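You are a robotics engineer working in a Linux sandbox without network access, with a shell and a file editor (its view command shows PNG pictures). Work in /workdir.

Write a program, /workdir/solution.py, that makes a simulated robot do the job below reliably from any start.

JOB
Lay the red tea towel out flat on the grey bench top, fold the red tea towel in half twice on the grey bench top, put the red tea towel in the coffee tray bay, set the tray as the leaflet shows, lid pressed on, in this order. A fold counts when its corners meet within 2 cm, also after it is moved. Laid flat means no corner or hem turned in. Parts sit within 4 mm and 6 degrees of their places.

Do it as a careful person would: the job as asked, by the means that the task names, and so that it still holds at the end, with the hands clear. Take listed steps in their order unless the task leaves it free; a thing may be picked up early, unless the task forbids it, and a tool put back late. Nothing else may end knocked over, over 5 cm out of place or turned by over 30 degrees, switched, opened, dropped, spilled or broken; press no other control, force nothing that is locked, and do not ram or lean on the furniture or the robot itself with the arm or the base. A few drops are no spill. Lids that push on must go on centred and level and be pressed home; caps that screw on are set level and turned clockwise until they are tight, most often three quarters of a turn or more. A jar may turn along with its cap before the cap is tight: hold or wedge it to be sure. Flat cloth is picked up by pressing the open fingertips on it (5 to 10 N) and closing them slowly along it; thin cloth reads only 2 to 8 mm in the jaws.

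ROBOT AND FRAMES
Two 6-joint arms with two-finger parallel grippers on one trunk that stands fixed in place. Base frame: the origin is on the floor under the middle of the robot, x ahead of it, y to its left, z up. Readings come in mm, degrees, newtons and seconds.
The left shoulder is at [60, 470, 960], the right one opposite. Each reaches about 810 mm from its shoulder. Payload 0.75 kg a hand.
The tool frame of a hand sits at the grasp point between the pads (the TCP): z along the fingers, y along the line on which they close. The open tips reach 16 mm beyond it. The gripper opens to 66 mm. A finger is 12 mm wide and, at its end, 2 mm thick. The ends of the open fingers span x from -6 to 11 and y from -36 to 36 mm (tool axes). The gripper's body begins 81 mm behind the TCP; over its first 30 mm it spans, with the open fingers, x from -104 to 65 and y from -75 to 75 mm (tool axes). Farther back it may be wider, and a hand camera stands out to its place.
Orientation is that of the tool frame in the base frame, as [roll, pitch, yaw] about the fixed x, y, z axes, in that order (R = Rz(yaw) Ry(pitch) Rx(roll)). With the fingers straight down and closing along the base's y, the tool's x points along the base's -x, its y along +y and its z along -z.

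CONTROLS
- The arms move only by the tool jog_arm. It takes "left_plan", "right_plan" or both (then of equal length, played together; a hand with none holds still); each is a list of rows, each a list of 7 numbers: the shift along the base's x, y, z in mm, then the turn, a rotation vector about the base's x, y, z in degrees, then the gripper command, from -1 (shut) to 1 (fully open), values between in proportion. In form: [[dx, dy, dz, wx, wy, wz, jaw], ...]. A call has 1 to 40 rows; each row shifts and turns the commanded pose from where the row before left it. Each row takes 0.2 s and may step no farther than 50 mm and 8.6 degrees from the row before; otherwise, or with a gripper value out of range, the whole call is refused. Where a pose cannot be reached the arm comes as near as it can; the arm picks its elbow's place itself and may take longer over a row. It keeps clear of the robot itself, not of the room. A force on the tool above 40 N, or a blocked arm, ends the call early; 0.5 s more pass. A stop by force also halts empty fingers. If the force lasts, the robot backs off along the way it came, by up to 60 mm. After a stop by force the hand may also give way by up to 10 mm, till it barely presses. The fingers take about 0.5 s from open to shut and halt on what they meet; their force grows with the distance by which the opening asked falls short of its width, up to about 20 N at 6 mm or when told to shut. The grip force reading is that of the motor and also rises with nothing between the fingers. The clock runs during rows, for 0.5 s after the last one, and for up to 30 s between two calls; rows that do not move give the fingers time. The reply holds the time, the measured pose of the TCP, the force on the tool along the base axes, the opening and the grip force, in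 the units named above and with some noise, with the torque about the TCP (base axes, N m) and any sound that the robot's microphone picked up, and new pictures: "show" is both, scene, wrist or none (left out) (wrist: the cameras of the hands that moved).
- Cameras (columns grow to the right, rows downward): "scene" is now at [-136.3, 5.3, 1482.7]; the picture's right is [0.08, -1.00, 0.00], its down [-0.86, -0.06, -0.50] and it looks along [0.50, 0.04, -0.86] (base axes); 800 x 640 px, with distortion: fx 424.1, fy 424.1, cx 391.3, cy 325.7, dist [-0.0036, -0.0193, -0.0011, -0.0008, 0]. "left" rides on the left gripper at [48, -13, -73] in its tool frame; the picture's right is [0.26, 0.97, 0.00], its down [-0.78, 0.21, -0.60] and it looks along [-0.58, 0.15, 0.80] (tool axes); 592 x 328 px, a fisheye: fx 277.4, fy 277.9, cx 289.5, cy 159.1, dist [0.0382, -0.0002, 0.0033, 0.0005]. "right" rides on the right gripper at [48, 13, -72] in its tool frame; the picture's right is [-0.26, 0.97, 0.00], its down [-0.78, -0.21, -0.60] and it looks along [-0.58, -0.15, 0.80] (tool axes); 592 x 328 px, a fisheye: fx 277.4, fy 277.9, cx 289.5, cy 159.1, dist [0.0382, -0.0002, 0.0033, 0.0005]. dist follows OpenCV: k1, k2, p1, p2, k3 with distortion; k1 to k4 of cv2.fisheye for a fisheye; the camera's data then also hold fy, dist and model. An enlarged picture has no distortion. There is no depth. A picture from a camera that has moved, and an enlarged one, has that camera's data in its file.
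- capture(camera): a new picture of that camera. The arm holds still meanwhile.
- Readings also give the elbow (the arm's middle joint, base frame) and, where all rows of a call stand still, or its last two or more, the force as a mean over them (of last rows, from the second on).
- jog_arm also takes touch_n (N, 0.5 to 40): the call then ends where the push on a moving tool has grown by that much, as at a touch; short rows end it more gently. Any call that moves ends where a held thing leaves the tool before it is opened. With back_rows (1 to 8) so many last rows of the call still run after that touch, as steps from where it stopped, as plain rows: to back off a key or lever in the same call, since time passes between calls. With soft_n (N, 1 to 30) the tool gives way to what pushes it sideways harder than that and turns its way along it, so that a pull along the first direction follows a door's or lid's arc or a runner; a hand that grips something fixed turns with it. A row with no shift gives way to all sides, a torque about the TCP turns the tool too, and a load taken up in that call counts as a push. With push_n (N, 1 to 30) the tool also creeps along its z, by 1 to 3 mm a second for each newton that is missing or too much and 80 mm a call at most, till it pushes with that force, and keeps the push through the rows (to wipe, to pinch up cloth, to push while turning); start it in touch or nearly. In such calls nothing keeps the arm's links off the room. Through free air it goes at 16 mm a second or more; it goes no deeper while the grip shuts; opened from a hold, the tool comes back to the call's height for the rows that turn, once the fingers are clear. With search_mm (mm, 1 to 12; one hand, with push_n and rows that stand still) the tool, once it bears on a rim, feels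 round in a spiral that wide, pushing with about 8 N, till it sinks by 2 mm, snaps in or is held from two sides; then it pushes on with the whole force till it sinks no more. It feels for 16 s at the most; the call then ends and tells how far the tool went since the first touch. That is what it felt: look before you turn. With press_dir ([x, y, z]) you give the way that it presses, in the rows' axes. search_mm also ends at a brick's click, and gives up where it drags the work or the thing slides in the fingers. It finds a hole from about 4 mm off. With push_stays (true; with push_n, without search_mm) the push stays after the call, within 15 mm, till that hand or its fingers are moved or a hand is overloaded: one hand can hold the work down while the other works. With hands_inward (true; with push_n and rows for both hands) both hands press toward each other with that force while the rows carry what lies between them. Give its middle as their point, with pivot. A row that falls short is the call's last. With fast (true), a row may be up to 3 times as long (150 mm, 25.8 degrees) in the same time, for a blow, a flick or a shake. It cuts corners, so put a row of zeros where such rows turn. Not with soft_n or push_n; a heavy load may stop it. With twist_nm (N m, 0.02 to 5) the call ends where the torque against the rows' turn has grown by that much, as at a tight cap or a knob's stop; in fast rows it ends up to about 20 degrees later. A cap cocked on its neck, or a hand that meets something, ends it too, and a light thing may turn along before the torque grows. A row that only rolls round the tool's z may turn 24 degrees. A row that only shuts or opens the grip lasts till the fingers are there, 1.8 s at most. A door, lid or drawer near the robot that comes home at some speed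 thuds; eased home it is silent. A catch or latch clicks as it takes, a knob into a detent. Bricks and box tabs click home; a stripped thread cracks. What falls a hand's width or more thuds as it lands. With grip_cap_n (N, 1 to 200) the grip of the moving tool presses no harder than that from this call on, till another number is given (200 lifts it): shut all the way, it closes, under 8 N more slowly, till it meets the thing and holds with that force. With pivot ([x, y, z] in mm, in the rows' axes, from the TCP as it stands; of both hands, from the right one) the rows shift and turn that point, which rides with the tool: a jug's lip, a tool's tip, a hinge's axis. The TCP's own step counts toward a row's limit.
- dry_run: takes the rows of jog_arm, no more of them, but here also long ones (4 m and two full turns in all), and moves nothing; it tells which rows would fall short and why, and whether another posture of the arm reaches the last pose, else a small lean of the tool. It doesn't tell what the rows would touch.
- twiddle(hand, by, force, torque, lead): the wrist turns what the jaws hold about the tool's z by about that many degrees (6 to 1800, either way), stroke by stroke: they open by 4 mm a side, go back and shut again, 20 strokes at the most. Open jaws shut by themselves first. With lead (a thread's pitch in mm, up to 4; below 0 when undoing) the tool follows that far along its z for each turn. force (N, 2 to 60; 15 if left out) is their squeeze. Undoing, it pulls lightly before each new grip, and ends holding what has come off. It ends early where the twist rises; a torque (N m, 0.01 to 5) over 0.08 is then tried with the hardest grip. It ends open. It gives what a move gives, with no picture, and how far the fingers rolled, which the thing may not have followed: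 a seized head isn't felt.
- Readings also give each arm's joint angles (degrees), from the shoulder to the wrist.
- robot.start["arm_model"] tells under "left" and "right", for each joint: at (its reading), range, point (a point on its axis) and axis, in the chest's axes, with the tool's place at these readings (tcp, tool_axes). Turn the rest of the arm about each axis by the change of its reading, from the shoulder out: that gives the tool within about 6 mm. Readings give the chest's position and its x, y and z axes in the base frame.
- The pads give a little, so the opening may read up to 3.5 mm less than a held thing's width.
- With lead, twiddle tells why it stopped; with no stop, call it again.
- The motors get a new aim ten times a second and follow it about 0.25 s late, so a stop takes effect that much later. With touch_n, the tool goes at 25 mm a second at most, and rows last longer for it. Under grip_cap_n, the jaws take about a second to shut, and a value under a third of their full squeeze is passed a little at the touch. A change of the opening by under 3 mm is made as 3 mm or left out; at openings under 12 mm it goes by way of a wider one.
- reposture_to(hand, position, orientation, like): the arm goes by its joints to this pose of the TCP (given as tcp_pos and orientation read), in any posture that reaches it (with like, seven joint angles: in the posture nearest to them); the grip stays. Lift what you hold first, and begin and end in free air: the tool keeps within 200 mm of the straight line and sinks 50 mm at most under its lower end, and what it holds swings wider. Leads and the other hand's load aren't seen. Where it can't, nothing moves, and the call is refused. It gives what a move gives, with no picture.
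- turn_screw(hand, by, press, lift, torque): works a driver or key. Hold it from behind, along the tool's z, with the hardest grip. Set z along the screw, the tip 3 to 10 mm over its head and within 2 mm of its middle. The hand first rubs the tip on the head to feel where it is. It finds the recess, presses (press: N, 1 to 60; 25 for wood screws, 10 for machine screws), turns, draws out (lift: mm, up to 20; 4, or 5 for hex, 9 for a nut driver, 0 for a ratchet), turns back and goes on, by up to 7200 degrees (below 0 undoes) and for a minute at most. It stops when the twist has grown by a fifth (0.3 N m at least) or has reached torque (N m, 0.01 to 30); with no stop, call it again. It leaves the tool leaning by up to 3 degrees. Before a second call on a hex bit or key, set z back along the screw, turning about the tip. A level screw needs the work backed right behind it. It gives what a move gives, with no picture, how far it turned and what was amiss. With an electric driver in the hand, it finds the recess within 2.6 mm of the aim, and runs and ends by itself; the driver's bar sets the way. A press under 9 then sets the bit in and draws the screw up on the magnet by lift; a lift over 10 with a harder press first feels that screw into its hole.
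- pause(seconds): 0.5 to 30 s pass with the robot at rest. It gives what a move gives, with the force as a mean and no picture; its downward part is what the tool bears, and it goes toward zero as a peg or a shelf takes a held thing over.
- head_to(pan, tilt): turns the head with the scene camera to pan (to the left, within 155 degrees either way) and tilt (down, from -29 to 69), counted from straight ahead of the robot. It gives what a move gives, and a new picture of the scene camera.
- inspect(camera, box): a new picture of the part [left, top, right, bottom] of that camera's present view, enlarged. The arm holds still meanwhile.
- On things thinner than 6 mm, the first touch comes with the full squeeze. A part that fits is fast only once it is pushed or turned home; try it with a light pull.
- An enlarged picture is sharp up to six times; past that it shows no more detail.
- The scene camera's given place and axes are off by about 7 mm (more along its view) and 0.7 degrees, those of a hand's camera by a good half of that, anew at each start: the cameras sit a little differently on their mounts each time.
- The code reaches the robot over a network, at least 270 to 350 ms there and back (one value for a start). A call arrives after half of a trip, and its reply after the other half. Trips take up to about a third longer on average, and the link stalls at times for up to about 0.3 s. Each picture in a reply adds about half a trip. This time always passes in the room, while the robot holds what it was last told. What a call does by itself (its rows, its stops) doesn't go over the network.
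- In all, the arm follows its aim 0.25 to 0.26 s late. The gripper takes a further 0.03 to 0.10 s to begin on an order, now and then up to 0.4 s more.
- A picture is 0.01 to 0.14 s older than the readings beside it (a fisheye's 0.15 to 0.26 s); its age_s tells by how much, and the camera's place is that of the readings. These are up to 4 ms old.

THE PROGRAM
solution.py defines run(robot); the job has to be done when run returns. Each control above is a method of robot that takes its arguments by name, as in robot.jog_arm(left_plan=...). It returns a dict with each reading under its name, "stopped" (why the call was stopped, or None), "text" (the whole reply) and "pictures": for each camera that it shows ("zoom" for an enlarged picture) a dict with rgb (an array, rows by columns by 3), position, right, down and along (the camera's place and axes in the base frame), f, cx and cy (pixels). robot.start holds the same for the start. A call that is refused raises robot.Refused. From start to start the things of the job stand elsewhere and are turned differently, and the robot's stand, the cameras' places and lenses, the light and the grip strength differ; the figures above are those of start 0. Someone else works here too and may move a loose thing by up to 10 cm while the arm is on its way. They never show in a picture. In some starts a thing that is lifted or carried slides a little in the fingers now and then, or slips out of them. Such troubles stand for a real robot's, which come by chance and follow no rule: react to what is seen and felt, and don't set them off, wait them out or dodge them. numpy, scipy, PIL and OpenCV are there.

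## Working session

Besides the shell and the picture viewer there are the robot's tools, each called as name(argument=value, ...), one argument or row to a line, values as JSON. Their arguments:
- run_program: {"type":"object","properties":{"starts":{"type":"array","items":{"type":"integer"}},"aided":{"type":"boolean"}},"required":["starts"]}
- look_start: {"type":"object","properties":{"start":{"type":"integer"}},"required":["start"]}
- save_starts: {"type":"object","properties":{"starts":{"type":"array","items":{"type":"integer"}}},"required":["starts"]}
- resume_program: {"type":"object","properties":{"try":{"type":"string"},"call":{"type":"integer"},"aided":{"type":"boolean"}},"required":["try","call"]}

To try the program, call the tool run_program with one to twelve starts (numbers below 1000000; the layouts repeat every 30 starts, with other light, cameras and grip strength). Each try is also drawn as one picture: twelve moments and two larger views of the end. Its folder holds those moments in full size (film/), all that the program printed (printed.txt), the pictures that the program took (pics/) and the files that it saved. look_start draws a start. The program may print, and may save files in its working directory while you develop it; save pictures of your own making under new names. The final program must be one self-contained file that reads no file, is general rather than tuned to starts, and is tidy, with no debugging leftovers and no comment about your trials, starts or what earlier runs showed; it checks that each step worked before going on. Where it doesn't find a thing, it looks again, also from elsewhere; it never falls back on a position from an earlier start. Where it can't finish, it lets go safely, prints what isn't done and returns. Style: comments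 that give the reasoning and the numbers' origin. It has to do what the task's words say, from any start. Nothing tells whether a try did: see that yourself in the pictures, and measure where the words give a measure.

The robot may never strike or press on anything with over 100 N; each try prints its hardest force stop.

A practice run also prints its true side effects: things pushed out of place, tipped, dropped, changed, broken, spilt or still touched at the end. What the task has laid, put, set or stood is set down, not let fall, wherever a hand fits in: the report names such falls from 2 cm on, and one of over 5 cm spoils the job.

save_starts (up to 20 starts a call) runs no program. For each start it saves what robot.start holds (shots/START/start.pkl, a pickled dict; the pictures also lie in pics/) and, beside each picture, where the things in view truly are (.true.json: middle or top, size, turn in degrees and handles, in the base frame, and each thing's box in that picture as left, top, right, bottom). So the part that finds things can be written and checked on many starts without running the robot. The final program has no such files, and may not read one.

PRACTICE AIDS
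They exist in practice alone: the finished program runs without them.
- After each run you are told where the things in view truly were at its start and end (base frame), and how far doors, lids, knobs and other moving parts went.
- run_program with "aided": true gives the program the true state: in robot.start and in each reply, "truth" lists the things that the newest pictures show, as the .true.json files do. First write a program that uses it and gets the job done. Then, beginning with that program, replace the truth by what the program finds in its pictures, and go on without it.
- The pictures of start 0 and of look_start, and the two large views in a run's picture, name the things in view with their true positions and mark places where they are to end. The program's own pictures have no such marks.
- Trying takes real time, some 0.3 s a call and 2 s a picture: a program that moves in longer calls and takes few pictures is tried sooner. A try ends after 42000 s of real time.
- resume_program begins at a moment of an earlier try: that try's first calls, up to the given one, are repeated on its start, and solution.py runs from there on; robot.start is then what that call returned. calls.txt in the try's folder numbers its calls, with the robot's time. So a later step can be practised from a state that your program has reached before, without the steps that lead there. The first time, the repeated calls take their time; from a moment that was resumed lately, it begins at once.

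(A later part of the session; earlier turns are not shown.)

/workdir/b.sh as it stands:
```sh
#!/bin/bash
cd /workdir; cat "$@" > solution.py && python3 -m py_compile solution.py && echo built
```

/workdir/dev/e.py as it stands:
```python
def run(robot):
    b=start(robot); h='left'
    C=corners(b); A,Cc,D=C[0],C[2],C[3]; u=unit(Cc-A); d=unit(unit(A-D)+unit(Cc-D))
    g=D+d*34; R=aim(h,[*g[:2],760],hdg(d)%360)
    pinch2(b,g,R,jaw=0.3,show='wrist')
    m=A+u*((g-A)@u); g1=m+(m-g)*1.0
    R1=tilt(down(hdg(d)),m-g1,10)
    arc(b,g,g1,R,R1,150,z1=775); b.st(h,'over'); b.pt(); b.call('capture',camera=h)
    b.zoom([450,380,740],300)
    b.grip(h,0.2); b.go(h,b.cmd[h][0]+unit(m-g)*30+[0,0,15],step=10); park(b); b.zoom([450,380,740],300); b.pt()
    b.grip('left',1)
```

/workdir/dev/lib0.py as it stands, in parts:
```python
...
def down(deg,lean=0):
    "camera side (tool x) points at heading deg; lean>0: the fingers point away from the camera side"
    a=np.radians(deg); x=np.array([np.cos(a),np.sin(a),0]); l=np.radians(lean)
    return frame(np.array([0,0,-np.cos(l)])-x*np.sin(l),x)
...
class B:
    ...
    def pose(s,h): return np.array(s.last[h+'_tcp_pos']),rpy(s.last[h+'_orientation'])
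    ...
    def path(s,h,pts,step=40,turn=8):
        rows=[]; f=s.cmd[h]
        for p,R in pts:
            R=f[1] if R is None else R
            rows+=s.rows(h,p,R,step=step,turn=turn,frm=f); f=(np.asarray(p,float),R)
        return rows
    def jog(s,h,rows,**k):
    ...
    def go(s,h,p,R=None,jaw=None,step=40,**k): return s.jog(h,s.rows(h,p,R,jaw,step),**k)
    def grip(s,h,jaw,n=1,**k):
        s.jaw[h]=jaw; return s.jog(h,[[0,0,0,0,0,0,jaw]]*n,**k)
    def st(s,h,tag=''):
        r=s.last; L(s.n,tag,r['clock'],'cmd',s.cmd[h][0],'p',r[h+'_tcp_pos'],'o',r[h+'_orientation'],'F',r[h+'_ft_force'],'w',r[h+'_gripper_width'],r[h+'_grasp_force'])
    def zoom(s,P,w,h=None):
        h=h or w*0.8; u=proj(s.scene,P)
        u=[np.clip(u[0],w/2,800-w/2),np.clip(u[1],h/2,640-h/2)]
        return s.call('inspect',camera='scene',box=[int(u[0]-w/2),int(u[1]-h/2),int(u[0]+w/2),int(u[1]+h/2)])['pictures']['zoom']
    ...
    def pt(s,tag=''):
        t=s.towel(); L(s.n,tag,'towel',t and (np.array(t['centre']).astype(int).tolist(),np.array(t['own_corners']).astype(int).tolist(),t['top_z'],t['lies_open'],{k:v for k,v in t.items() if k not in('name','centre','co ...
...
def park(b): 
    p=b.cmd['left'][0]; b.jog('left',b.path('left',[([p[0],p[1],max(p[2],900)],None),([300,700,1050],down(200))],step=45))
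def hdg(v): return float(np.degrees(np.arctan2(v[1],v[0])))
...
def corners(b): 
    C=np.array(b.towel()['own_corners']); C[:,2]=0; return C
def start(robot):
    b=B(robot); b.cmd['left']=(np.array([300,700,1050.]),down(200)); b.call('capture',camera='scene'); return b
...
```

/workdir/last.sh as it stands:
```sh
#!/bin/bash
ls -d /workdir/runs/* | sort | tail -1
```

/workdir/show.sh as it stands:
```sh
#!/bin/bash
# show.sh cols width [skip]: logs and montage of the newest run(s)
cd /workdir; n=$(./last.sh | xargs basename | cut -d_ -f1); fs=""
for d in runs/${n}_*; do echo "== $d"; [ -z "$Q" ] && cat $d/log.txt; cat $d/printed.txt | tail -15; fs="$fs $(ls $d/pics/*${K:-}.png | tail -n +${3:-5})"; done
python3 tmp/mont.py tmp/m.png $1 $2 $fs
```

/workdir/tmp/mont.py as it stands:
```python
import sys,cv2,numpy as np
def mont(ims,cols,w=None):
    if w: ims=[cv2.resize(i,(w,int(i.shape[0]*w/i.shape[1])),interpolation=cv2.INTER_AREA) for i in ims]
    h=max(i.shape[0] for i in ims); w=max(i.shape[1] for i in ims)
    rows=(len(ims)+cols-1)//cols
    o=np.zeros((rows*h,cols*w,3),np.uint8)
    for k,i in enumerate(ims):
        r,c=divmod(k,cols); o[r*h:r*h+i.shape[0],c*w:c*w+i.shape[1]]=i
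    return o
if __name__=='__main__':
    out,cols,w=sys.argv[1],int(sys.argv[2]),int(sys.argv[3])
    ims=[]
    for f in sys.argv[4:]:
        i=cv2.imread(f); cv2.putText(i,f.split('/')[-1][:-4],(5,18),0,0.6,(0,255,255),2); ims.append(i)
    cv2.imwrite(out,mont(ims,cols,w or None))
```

View /workdir/tmp/m.png

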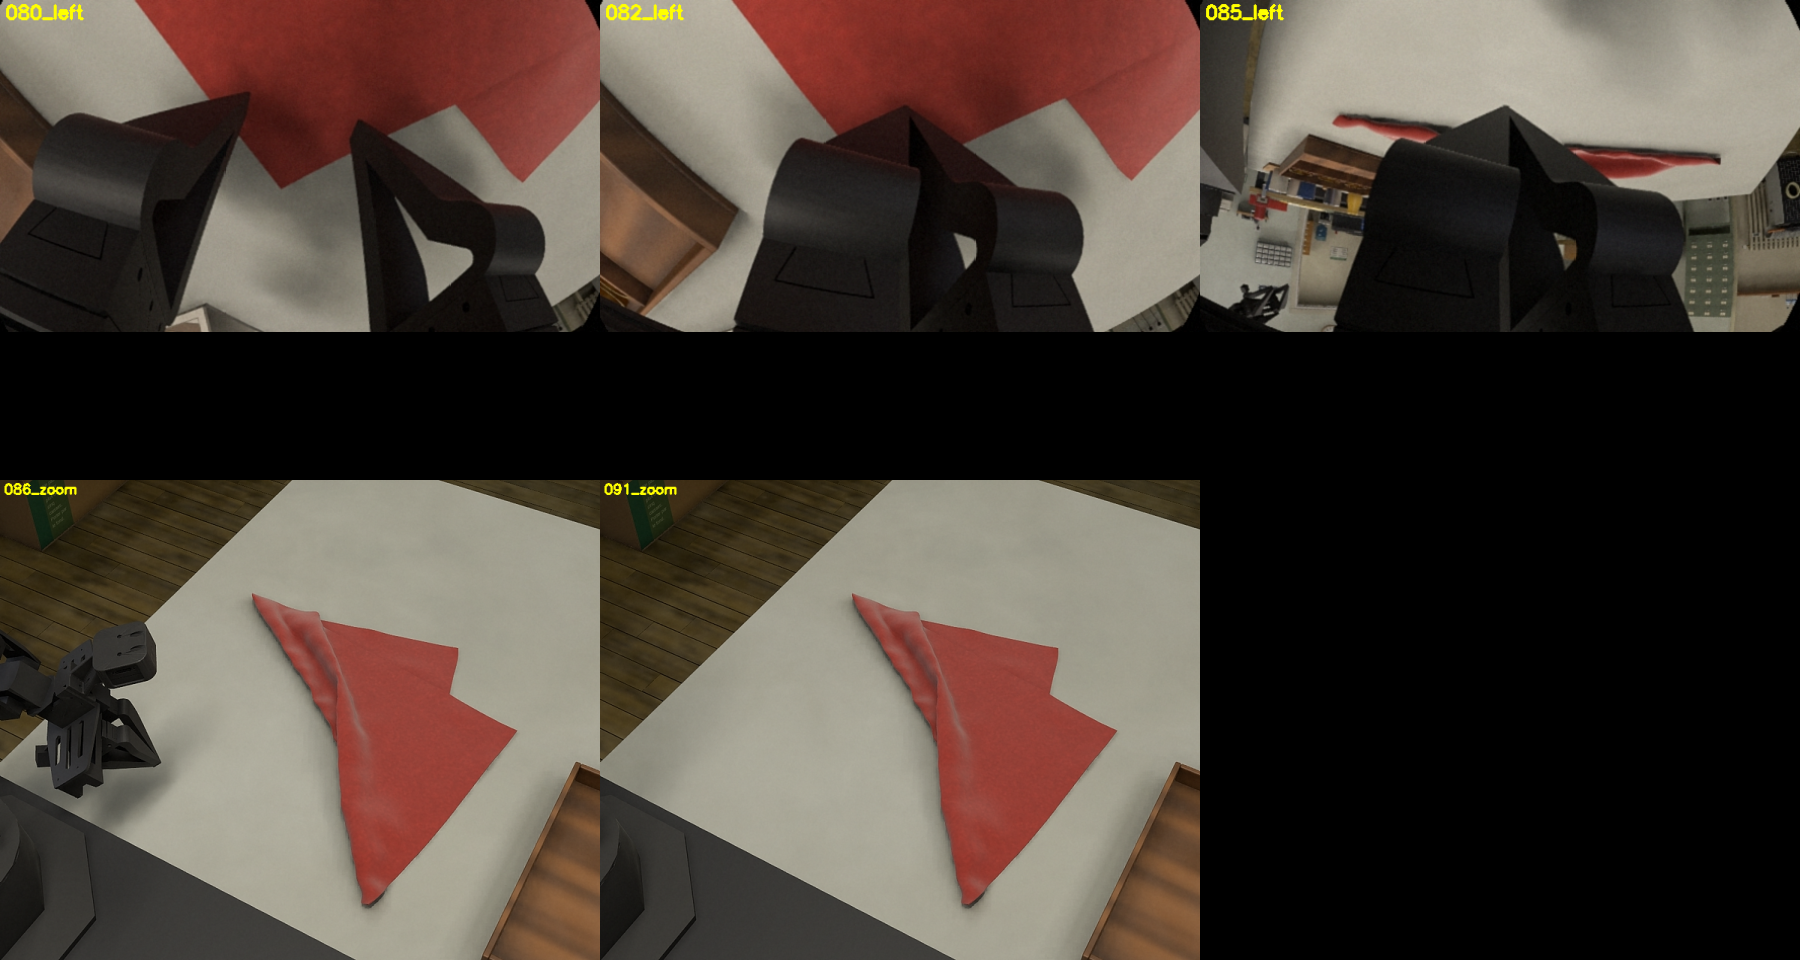

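```bash
cd /workdir
cat >> dev/lib0.py <<'E'
def pinch2(b,g,R,jaw=0.5,push=7,n=8,show=None,z0=830):
    h='left'; sh={'show':show} if show else {}
    g=np.array([g[0],g[1],0.]); 
    p=b.cmd[h][0]; pts=[]
    a0=hdg(b.cmd[h][1][:,0])%360; a1=hdg(R[:,0])%360
    if abs(a0-a1)>150: pts.append(((p+g+[0,0,900])/2,down((a0+a1)/2)))
    b.jaw[h]=jaw
    b.jog(h,b.path(h,pts+[(g+[0,0,z0],R),(g+[0,0,772],R)],step=35))
    e=(g-b.pose(h)[0])*[1,1,0]; dz=(b.pose(h)[0][2]-757)
    b.jog(h,[[*(e/3-[0,0,dz/3]),0,0,0,jaw]]*3); b.st(h,'down')
    b.jog(h,[[0,0,0,0,0,0,jaw]]*6,push_n=push,press_dir=[0,0,-1],push_stays=True,**sh); b.st(h,'pressed')
    b.jog(h,[[0,0,0,0,0,0,j] for j in np.linspace(jaw,-1,n)]+[[0,0,0,0,0,0,-1]]*1,push_n=push,press_dir=[0,0,-1],**sh); b.st(h,'pinch')
E
sed -i 's/m-g1,40)/m-g1,10)/' dev/e.py; ./b.sh dev/lib0.py dev/e.py
```

```text
built
```

resume_program(
  try="runs/012_start2",
  call=58,
  aided=true,
)

```text
start 2: the program ran to its end; ended at 144 s after 13 calls; force stops 0; side effects: none; picture: runs/014_start2/film.png
truly, at the start (base frame, mm): red tea towel middle [332.0, 327.0, 761.0], its own corners [[353.0, 397.0, 743.0], [428.0, 305.0, 763.0], [341.0, 194.0, 741.0], [248.0, 415.0, 741.0]], 26% lying open; grey bench top top [575.0, 10.0, 740.0], turned -90.0 degrees; coffee tray bay top [395.0, -17.0, 745.0], turned -90.0 degrees; espresso cup middle [280.0, -345.0, 777.0], turned -94.0 degrees; espresso cup middle [364.0, -351.0, 777.0], turned -94.0 degrees; espresso cup middle [275.0, -429.0, 777.0], turned -94.0 degrees; espresso cup middle [345.0, -438.0, 777.0], turned 4.0 degrees; sugar pot middle [448.0, -356.0, 779.0], turned -94.0 degrees; milk flask middle [535.0, -395.0, 786.0], turned 73.0 degrees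; sugar pot lid middle [455.0, -427.0, 762.0], turned 178.0 degrees; coffee tray middle [395.0, -100.0, 755.0], turned -90.0 degrees; crockery board middle [397.0, -395.0, 744.0], turned -94.0 degrees; leaflet middle [705.0, -180.0, 873.0], turned -90.0 degrees
truly, at the end (base frame, mm): red tea towel middle [434.0, 360.0, 743.0], its own corners [[255.0, 203.0, 741.0], [645.0, 267.0, 743.0], [620.0, 414.0, 742.0], [232.0, 427.0, 746.0]], 80% lying open; grey bench top top [575.0, 10.0, 740.0], turned -90.0 degrees; coffee tray bay top [395.0, -16.0, 745.0], turned -90.0 degrees; espresso cup middle [280.0, -345.0, 777.0], turned -94.0 degrees; espresso cup middle [364.0, -351.0, 777.0], turned -94.0 degrees; espresso cup middle [275.0, -429.0, 777.0], turned -94.0 degrees; espresso cup middle [345.0, -438.0, 777.0], turned 4.0 degrees; sugar pot middle [448.0, -356.0, 779.0], turned -94.0 degrees; milk flask middle [535.0, -395.0, 786.0], turned 73.0 degrees; sugar pot lid middle [455.0, -427.0, 762.0], turned 178.0 degrees; coffee tray middle [395.0, -100.0, 755.0], turned -90.0 degrees; crockery board middle [397.0, -395.0, 744.0], turned -94.0 degrees
```

```bash
cd /workdir; ./show.sh 3 500 2 | cut -c1-170; tail -1 $(./last.sh)/calls.txt
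```

```text
== runs/014_start2
3 down 121.0 cmd [533.7 190.  755.1] p [536.9, 181.3, 758.0] o [-179.8, -0.9, 127.0] F [4.7, -4.0, 8.6] w 42.7 0.1
4 pressed 123.0 cmd [533.7 190.  757.9] p [537.0, 181.2, 757.9] o [-179.9, -0.7, 127.0] F [3.5, -3.2, 10.2] w 42.7 0.0
5 pinch 127.0 cmd [533.7 190.  757.9] p [538.4, 181.3, 757.9] o [-179.9, -0.3, 126.9] F [-4.6, 2.8, 7.0] w 2.1 26.9
6 over 134.5 cmd [257.9 464.6 775. ] p [263.5, 456.6, 775.8] o [178.7, 9.6, 126.7] F [0.0, -0.7, 2.4] w 2.1 27.0
6  towel ([434, 361, 743], [[254, 203, 741], [645, 267, 743], [620, 414, 742], [281, 436, 784]], 784.0, 0.79, {})
12  towel ([434, 360, 743], [[255, 203, 741], [645, 267, 743], [620, 414, 742], [232, 427, 746]], 763.0, 0.8, {})
71 143.6 s jog_arm
```

View /workdir/tmp/m.png

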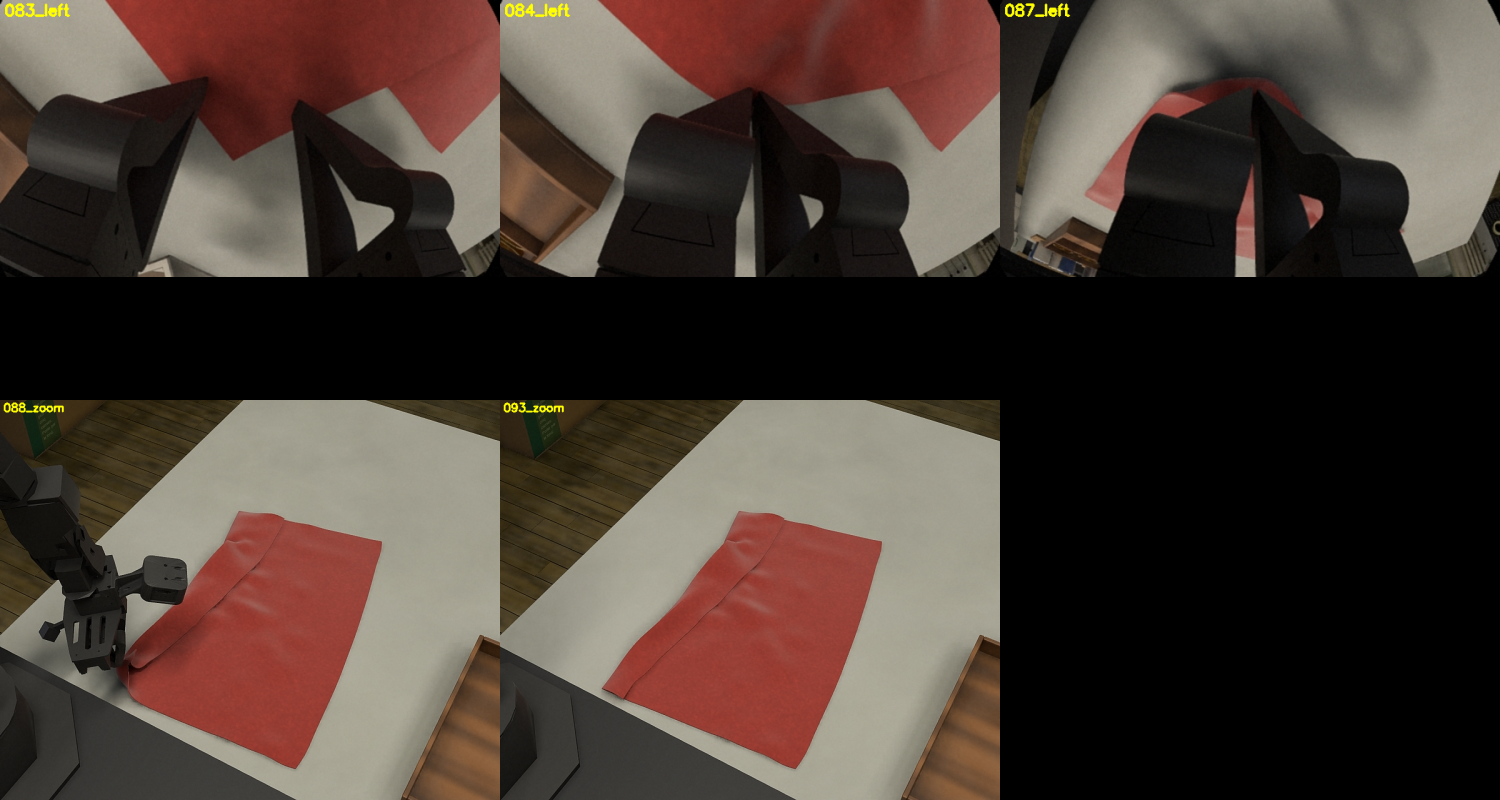

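```bash
cd /workdir
cat > dev/e.py <<'E'
def run(robot):
    b=start(robot); h='left'
    C=corners(b); g=C[2]+[-30,27,0]; R=down(135)
    pinch2(b,g,R,jaw=0.15,show='wrist',push=5)
    p=g+[0,20,810]; b.go(h,p,step=15); b.pt('lift'); b.zoom([520,420,740],200)
    p=g+[-10,72,770]; b.go(h,p,step=15); b.pt('out'); b.st(h)
    b.grip(h,0.0); b.go(h,b.cmd[h][0]+[10,20,25],step=10); park(b); b.zoom([450,380,740],300); b.pt()
    b.grip('left',1)
E
./b.sh dev/lib0.py dev/e.py
```

```text
built
```

resume_program(
  try="runs/014_start2",
  call=71,
  aided=true,
)

```text
start 2: the program ran to its end; ended at 168 s after 13 calls; force stops 0; side effects: none; picture: runs/015_start2/film.png
truly, at the start (base frame, mm): red tea towel middle [332.0, 327.0, 761.0], its own corners [[353.0, 397.0, 743.0], [428.0, 305.0, 763.0], [341.0, 194.0, 741.0], [248.0, 415.0, 741.0]], 26% lying open; grey bench top top [575.0, 10.0, 740.0], turned -90.0 degrees; coffee tray bay top [395.0, -17.0, 745.0], turned -90.0 degrees; espresso cup middle [280.0, -345.0, 777.0], turned -94.0 degrees; espresso cup middle [364.0, -351.0, 777.0], turned -94.0 degrees; espresso cup middle [275.0, -429.0, 777.0], turned -94.0 degrees; espresso cup middle [345.0, -438.0, 777.0], turned 4.0 degrees; sugar pot middle [448.0, -356.0, 779.0], turned -94.0 degrees; milk flask middle [535.0, -395.0, 786.0], turned 73.0 degrees; sugar pot lid middle [455.0, -427.0, 762.0], turned 178.0 degrees; coffee tray middle [395.0, -100.0, 755.0], turned -90.0 degrees; crockery board middle [397.0, -395.0, 744.0], turned -94.0 degrees; leaflet middle [705.0, -180.0, 873.0], turned -90.0 degrees
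truly, at the end (base frame, mm): red tea towel middle [443.0, 378.0, 743.0], its own corners [[271.0, 208.0, 741.0], [654.0, 295.0, 743.0], [622.0, 484.0, 756.0], [252.0, 389.0, 743.0]], 78% lying open; grey bench top top [575.0, 10.0, 740.0], turned -90.0 degrees; coffee tray bay top [395.0, -16.0, 745.0], turned -90.0 degrees; espresso cup middle [280.0, -345.0, 777.0], turned -94.0 degrees; espresso cup middle [364.0, -351.0, 777.0], turned -94.0 degrees; espresso cup middle [275.0, -429.0, 777.0], turned -94.0 degrees; espresso cup middle [345.0, -438.0, 777.0], turned 4.0 degrees; sugar pot middle [448.0, -356.0, 779.0], turned -94.0 degrees; milk flask middle [535.0, -395.0, 786.0], turned 73.0 degrees; sugar pot lid middle [455.0, -427.0, 762.0], turned 178.0 degrees; coffee tray middle [395.0, -100.0, 755.0], turned -90.0 degrees; crockery board middle [397.0, -395.0, 744.0], turned -94.0 degrees
```

```bash
cd /workdir; ./show.sh 4 480 2 | cut -c1-170; tail -1 $(./last.sh)/calls.txt
```

```text
== runs/015_start2
3 down 149.4 cmd [586.1 452.1 765.2] p [594.1, 435.3, 758.3] o [-179.6, -0.6, 134.5] F [5.7, -1.4, 6.6] w 37.8 0.1
4 pressed 151.4 cmd [586.1 452.1 758.4] p [594.2, 435.4, 758.4] o [-179.6, -0.6, 134.5] F [0.1, -1.1, 7.1] w 37.8 0.0
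5 pinch 155.4 cmd [586.1 452.1 758.1] p [595.1, 438.7, 758.1] o [-179.8, -0.3, 134.7] F [0.0, -0.5, 6.5] w 2.4 27.1
6 lift towel ([438, 363, 745], [[257, 206, 741], [645, 275, 743], [612, 431, 777], [245, 393, 743]], 785.0, 0.76, {})
8 out towel ([443, 378, 743], [[271, 208, 741], [654, 295, 743], [610, 483, 758], [252, 389, 743]], 765.0, 0.78, {})
8  159.6 cmd [580. 513. 770.] p [587.0, 499.8, 766.7] o [-179.3, -0.8, 134.8] F [1.5, -0.6, 0.5] w 2.4 27.5
12  towel ([443, 378, 743], [[271, 208, 741], [654, 295, 743], [622, 484, 756], [252, 389, 743]], 762.0, 0.78, {})
84 167.6 s jog_arm
```

View /workdir/tmp/m.png

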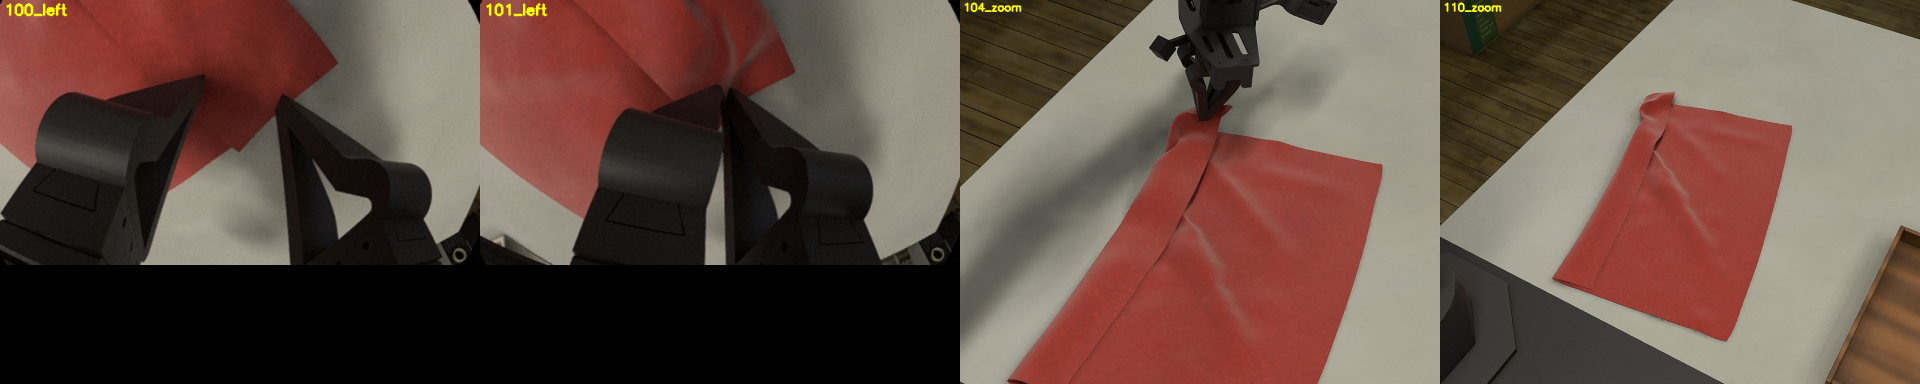

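```bash
cd /workdir && ls && ls dev runs | head -80 && cat b.sh show.sh last.sh
```

```text
__pycache__
b.sh
dev
last.sh
pics
runs
shots
show.sh
solution.py
start0
tmp
dev:
e.py
lib0.py
vis.py

runs:
003_start0
003_start1
004_start0
005_start0
005_start1
006_start0
007_start0
008_start0
008_start10
008_start2
009_start0
009_start2
010_start2
010_start3
010_start7
011_start0
011_start2
012_start2
013_start2
014_start2
015_start2
#!/bin/bash
cd /workdir; cat "$@" > solution.py && python3 -m py_compile solution.py && echo built
#!/bin/bash
# show.sh cols width [skip]: logs and montage of the newest run(s)
cd /workdir; n=$(./last.sh | xargs basename | cut -d_ -f1); fs=""
for d in runs/${n}_*; do echo "== $d"; [ -z "$Q" ] && cat $d/log.txt; cat $d/printed.txt | tail -15; fs="$fs $(ls $d/pics/*${K:-}.png | tail -n +${3:-5})"; done
python3 tmp/mont.py tmp/m.png $1 $2 $fs
#!/bin/bash
ls -d /workdir/runs/* | sort | tail -1
```

```bash
cd /workdir && cat dev/lib0.py dev/vis.py
```

```text
import numpy as np, time, pickle, cv2, sys, atexit
from scipy.spatial.transform import Rotation as Rot
np.set_printoptions(precision=1,suppress=True,linewidth=150)
_f=open('log.txt','w')
def L(*a): print(*a,file=_f,flush=True)
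def unit(v):
    v=np.asarray(v,float); return v/np.linalg.norm(v)
def rpy(o): return Rot.from_euler('xyz',o,degrees=True).as_matrix()
def frame(z,x):
    z=unit(z); x=np.asarray(x,float); x=unit(x-z*(x@z)); return np.column_stack([x,np.cross(z,x),z])
def down(deg,lean=0):
    "camera side (tool x) points at heading deg; lean>0: the fingers point away from the camera side"
    a=np.radians(deg); x=np.array([np.cos(a),np.sin(a),0]); l=np.radians(lean)
    return frame(np.array([0,0,-np.cos(l)])-x*np.sin(l),x)
def proj(p,P):
    d=np.asarray(P,float)-p['position']; return np.stack([p['cx']+p['f']*(d@p['right'])/(d@p['along']),p['cy']+p['f']*(d@p['down'])/(d@p['along'])],-1)
class B:
    def __init__(s,robot):
        s.r=robot; s.last=dict(robot.start); s.scene=robot.start.get('pictures',{}).get('scene'); s.log=[]; s.n=0
        s.jaw={h:(1 if s.last.get(h+'_gripper_width',66)>30 else -1) for h in ('left','right')}
        s.cmd={h:s.pose(h) for h in s.jaw} if 'left_tcp_pos' in s.last else {}
    def pose(s,h): return np.array(s.last[h+'_tcp_pos']),rpy(s.last[h+'_orientation'])
    def call(s,name,**k):
        r=getattr(s.r,name)(**k); s.last.update(r); s.n+=1
        if 'scene' in r.get('pictures',{}): s.scene=r['pictures']['scene']
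        if r.get('stopped'): L('   STOP',r['stopped'][:90])
        if 'sound' in r['text']: L('   ',[l for l in r['text'].split('\n') if 'sound' in l])
        return r
    def rep(s,h,p,R,**k):
        s.call('reposture_to',hand=h,position=list(map(float,p)),orientation=Rot.from_matrix(R).as_euler('xyz',degrees=True).tolist(),**k); s.cmd[h]=(np.array(p,float),R)
    def rows(s,h,p,R=None,jaw=None,step=40,turn=8,frm=None):
        p0,R0=frm or s.cmd[h]; R=R0 if R is None else R
        if jaw is not None: s.jaw[h]=jaw
        d=np.asarray(p,float)-p0; w=Rot.from_matrix(R@R0.T).as_rotvec(degrees=True)
        n=int(max(1,np.ceil(np.linalg.norm(d)/step),np.ceil(np.linalg.norm(w)/turn)))
        return [[*map(float,d/n),*map(float,w/n),s.jaw[h]]]*n
    def path(s,h,pts,step=40,turn=8):
        rows=[]; f=s.cmd[h]
        for p,R in pts:
            R=f[1] if R is None else R
            rows+=s.rows(h,p,R,step=step,turn=turn,frm=f); f=(np.asarray(p,float),R)
        return rows
    def jog(s,h,rows,**k):
        for i in range(0,len(rows),40):
            part=[[float(v) for v in x] for x in rows[i:i+40]]
            r=s.call('jog_arm',**{h+'_plan':part},**k)
            p,R=s.cmd[h]
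            for x in part: p=p+x[:3]; R=Rot.from_rotvec(x[3:6],degrees=True).as_matrix()@R
            if r['stopped'] or 'push_n' in k:
                d=p-s.cmd[h][0]
                d=unit(d) if np.linalg.norm(d)>1e-6 and 'push_n' not in k else R[:,2]
                p=p+d*((s.pose(h)[0]-p)@d)
            s.cmd[h]=(p,R); s.jaw[h]=part[-1][6]
            if r['stopped']: break
        return r
    def go(s,h,p,R=None,jaw=None,step=40,**k): return s.jog(h,s.rows(h,p,R,jaw,step),**k)
    def grip(s,h,jaw,n=1,**k):
        s.jaw[h]=jaw; return s.jog(h,[[0,0,0,0,0,0,jaw]]*n,**k)
    def st(s,h,tag=''):
        r=s.last; L(s.n,tag,r['clock'],'cmd',s.cmd[h][0],'p',r[h+'_tcp_pos'],'o',r[h+'_orientation'],'F',r[h+'_ft_force'],'w',r[h+'_gripper_width'],r[h+'_grasp_force'])
    def zoom(s,P,w,h=None):
        h=h or w*0.8; u=proj(s.scene,P)
        u=[np.clip(u[0],w/2,800-w/2),np.clip(u[1],h/2,640-h/2)]
        return s.call('inspect',camera='scene',box=[int(u[0]-w/2),int(u[1]-h/2),int(u[0]+w/2),int(u[1]+h/2)])['pictures']['zoom']
    def towel(s):
        t=[x for x in s.last.get('truth',[]) if x['name']=='red tea towel']
        return t[0] if t else None
    def pt(s,tag=''):
        t=s.towel(); L(s.n,tag,'towel',t and (np.array(t['centre']).astype(int).tolist(),np.array(t['own_corners']).astype(int).tolist(),t['top_z'],t['lies_open'],{k:v for k,v in t.items() if k not in('name','centre','corners','own_corners','top_z','lies_open','box')}))
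    def pinch(s,h,g,hd,jaw=0.3,show='none',lean=0,push=6):
        R=down(hd,lean); sh={} if show=='none' else {'show':show}
        s.go(h,[g[0],g[1],850],R,jaw=jaw)
        s.go(h,[g[0],g[1],780],R,step=25,**sh)
        s.jog(h,[[0,0,-5,0,0,0,jaw]]*10,touch_n=5); s.st(h,'touch')
        s.jog(h,[[0,0,0,0,0,0,j] for j in np.linspace(jaw,-1,10)]+[[0,0,0,0,0,0,-1]]*2,push_n=push,**sh); s.st(h,'pinch')
SIDE={'left':1,'right':-1}
def shoulder(h): return np.array([60.,470*SIDE[h],960])
def Ry(a): return Rot.from_euler('y',a,degrees=True).as_matrix()
def Rz(a): return Rot.from_euler('z',a,degrees=True).as_matrix()
def ik(h,p,R):
    s=-SIDE[h]; w=np.asarray(p,float)-200*R[:,2]-shoulder(h); psi=np.degrees(np.arctan2(w[1],w[0])); r=np.hypot(w[0],w[1]); d=np.linalg.norm(w)
    if d>604: return None
    a=np.degrees(np.arccos((305.9**2+d*d-300**2)/(2*305.9*d))); e=np.degrees(np.arccos((d*d-305.9**2-300**2)/(2*305.9*300)))
    q1=np.degrees(np.arctan2(r,w[2]))-a-11.31; q3=e+11.31
    M=(Rz(psi)@Ry(q1+q3)).T@R
    q5=np.degrees(np.arccos(np.clip(M[2,2],-1,1))); q4=np.degrees(np.arctan2(M[1,2],M[0,2]))
    if abs(q4)>90: q4-=180*np.sign(q4); q5=-q5
    N=(Rz(q4)@Ry(q5)).T@M; q6=np.degrees(np.arctan2(N[1,0],N[0,0]))
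    return np.array([s*psi,q1,0,q3,s*q4,q5,s*q6])
def radial(h,p,pitch):
    "tool in the arm's own vertical plane; pitch 0 level, 90 straight down"
    w=np.asarray(p,float)-shoulder(h); return Rz(np.degrees(np.arctan2(w[1],w[0])))@Ry(90+pitch)
def post(b,h,p,R):
    q=ik(h,p,R); b.rep(h,p,R,like=q.tolist())
def both(b,L_,R_,step=25,turn=6,**k):
    rl=b.path('left',L_,step,turn); rr=b.path('right',R_,step,turn); n=max(len(rl),len(rr))
    out={}
    for h,(p,R) in (('left',L_[-1]),('right',R_[-1])):
        p0,R0=b.cmd[h]; R=R0 if R is None else R
        out[h+'_plan']=[[*map(float,(np.array(p)-p0)/n),*map(float,Rot.from_matrix(R@R0.T).as_rotvec(degrees=True)/n),b.jaw[h]]]*n; b.cmd[h]=(np.array(p,float),R)
    return b.call('jog_arm',**out,**k)
def q(b,h): L('   q',h,b.last[h+'_joint angles'],'ik',ik(h,*b.cmd[h]))
def exact(b,h,p,R=None,tol=3,step=25,n=3,**k):
    p=np.asarray(p,float); b.go(h,p,R,step=step)
    for i in range(n):
        e=p-b.pose(h)[0]
        if np.linalg.norm(e)<tol: break
        b.go(h,b.cmd[h][0]+e,**k)
def aim(h,p,hd,maxlean=60):
    "as steep as the reach allows, camera side toward heading hd"
    w=unit((np.asarray(p,float)-shoulder(h))*[1,1,0]); ax=np.cross(w,[0,0,1])
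    for l in range(0,85,1):
        R=Rot.from_rotvec(ax*l,degrees=True).as_matrix()@down(hd); qq=ik(h,p,R)
        if qq is not None and qq[1]<62 and qq[3]>32: return R
    return R
def two(b,pts,step=25,turn=6):
    plan={'left':[],'right':[]}
    for tg in pts:
        n=max(len(b.rows(h,*tg[i],step=step,turn=turn)) for i,h in enumerate(plan))
        for i,h in enumerate(plan):
            p,R=tg[i]; p0,R0=b.cmd[h]
            plan[h]+=[[*map(float,(np.array(p)-p0)/n),*map(float,Rot.from_matrix(R@R0.T).as_rotvec(degrees=True)/n),b.jaw[h]]]*n; b.cmd[h]=(np.array(p,float),R)
    for i in range(0,len(plan['left']),40): b.call('jog_arm',left_plan=plan['left'][i:i+40],right_plan=plan['right'][i:i+40])
PARK=[230,760,1050]
def park(b): 
    p=b.cmd['left'][0]; b.jog('left',b.path('left',[([p[0],p[1],max(p[2],900)],None),([300,700,1050],down(200))],step=45))
def hdg(v): return float(np.degrees(np.arctan2(v[1],v[0])))
def tilt(R,v,deg):
    "lean the fingers toward horizontal direction v"
    return Rot.from_rotvec(np.cross(unit([v[0],v[1],0]),[0,0,1])*deg,degrees=True).as_matrix()@R
def pinch2(b,g,R,jaw=0.5,push=7,n=8,show=None,z0=830):
    h='left'; sh={'show':show} if show else {}
    g=np.array([g[0],g[1],0.]); 
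    p=b.cmd[h][0]; pts=[]
    a0=hdg(b.cmd[h][1][:,0])%360; a1=hdg(R[:,0])%360
    if abs(a0-a1)>150: pts.append(((p+g+[0,0,900])/2,down((a0+a1)/2)))
    b.jaw[h]=jaw
    b.jog(h,b.path(h,pts+[(g+[0,0,z0],R),(g+[0,0,775],R)],step=35))
    e=(g-b.pose(h)[0])*[1,1,0]
    b.jog(h,[[*e,0,0,0,jaw]]+[[0,0,-4,0,0,0,jaw]]*12,touch_n=5,**sh); b.st(h,'touch')
    b.jog(h,[[0,0,0,0,0,0,j] for j in np.linspace(jaw,-1,n)]+[[0,0,0,0,0,0,-1]]*1,push_n=push,press_dir=[0,0,-1],**sh); b.st(h,'pinch')
def arc(b,g0,g1,R0,R1,H,z1=765,n=8,step=20):
    pts=[]; w=Rot.from_matrix(R1@R0.T).as_rotvec()
    for t in np.linspace(0,1,n+1)[1:]:
        s=(1-np.cos(np.pi*t))/2; p=np.array(g0,float)*(1-s)+np.array(g1,float)*s; p[2]=758*(1-t)+z1*t+H*np.sin(np.pi*t)
        pts.append((p,Rot.from_rotvec(w*t).as_matrix()@R0))
    b.jog('left',b.path('left',pts,step=step))
def corners(b): 
    C=np.array(b.towel()['own_corners']); C[:,2]=0; return C
def start(robot):
    b=B(robot); b.cmd['left']=(np.array([300,700,1050.]),down(200)); b.call('capture',camera='scene'); return b
def pinch2(b,g,R,jaw=0.5,push=7,n=8,show=None,z0=830):
    h='left'; sh={'show':show} if show else {}
    g=np.array([g[0],g[1],0.]); 
    p=b.cmd[h][0]; pts=[]
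    a0=hdg(b.cmd[h][1][:,0])%360; a1=hdg(R[:,0])%360
    if abs(a0-a1)>150: pts.append(((p+g+[0,0,900])/2,down((a0+a1)/2)))
    b.jaw[h]=jaw
    b.jog(h,b.path(h,pts+[(g+[0,0,z0],R),(g+[0,0,772],R)],step=35))
    e=(g-b.pose(h)[0])*[1,1,0]; dz=(b.pose(h)[0][2]-757)
    b.jog(h,[[*(e/3-[0,0,dz/3]),0,0,0,jaw]]*3); b.st(h,'down')
    b.jog(h,[[0,0,0,0,0,0,jaw]]*6,push_n=push,press_dir=[0,0,-1],push_stays=True,**sh); b.st(h,'pressed')
    b.jog(h,[[0,0,0,0,0,0,j] for j in np.linspace(jaw,-1,n)]+[[0,0,0,0,0,0,-1]]*1,push_n=push,press_dir=[0,0,-1],**sh); b.st(h,'pinch')
import numpy as np, cv2, json, pickle, glob, sys
from scipy.spatial.transform import Rotation as Rot
from scipy.optimize import least_squares
np.set_printoptions(precision=2,suppress=True,linewidth=160)
def load(f):
    p=json.load(open(f[:-4]+'.json'))
    for k in('position','right','down','along','dist'):
        if k in p: p[k]=np.array(p[k],float)
    p['rgb']=cv2.imread(f)[:,:,::-1].copy(); return p
def axes(p): return np.column_stack([p['right'],p['down'],p['along']])
def project(p,P):
    d=(np.asarray(P,float)-p['position'])@axes(p); m=p.get('model')
    if m=='fisheye':
        r=np.hypot(d[...,0],d[...,1])+1e-9; t=np.arctan2(r,d[...,2]); k=p['dist']
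        s=t*(1+k[0]*t**2+k[1]*t**4+k[2]*t**6+k[3]*t**8)/r; x,y=d[...,0]*s,d[...,1]*s
    else:
        x,y=d[...,0]/d[...,2],d[...,1]/d[...,2]
        if m=='radial':
            k1,k2,p1,p2,k3=p['dist']; r2=x*x+y*y; s=1+k1*r2+k2*r2**2+k3*r2**3
            x,y=x*s+2*p1*x*y+p2*(r2+2*x*x),y*s+p1*(r2+2*y*y)+2*p2*x*y
    return np.stack([p['cx']+p['f']*x,p['cy']+p.get('fy',p['f'])*y],-1)
def rays(p,uv):
    uv=np.asarray(uv,float); x=(uv[...,0]-p['cx'])/p['f']; y=(uv[...,1]-p['cy'])/p.get('fy',p['f']); m=p.get('model')
    if m=='fisheye':
        r=np.hypot(x,y)+1e-9; t=r.copy(); k=p['dist']
        for _ in range(8): t=r/(1+k[0]*t**2+k[1]*t**4+k[2]*t**6+k[3]*t**8)
        d=np.stack([x/r*np.sin(t),y/r*np.sin(t),np.cos(t)],-1)
    else:
        if m=='radial':
            k1,k2,p1,p2,k3=p['dist']; x0,y0=x,y
            for _ in range(8):
                r2=x*x+y*y; s=1+k1*r2+k2*r2**2+k3*r2**3
                x,y=(x0-2*p1*x*y-p2*(r2+2*x*x))/s,(y0-p1*(r2+2*y*y)-2*p2*x*y)/s
        d=np.stack([x,y,np.ones_like(x)],-1); d/=np.linalg.norm(d,axis=-1,keepdims=True)
    return d@axes(p).T
def onplane(p,uv,z):
    d=rays(p,uv); return p['position']+d*((z-p['position'][2])/d[...,2])[...,None]
def topview(p,x0,x1,y0,y1,z,s=1):
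    X,Y=np.meshgrid(np.arange(x1,x0,-1/s),np.arange(y1,y0,-1/s),indexing='ij')
    u=project(p,np.stack([X,Y,np.full_like(X,z)],-1)).astype(np.float32)
    return cv2.remap(p['rgb'],u[...,0],u[...,1],cv2.INTER_LINEAR)
def moved(p,w,t):
    q=dict(p); R=Rot.from_rotvec(w,degrees=True).as_matrix()
    for k in('right','down','along'): q[k]=R@p[k]
    q['position']=p['position']+t; return q
def save(f,im): cv2.imwrite(f,im[:,:,::-1])
```

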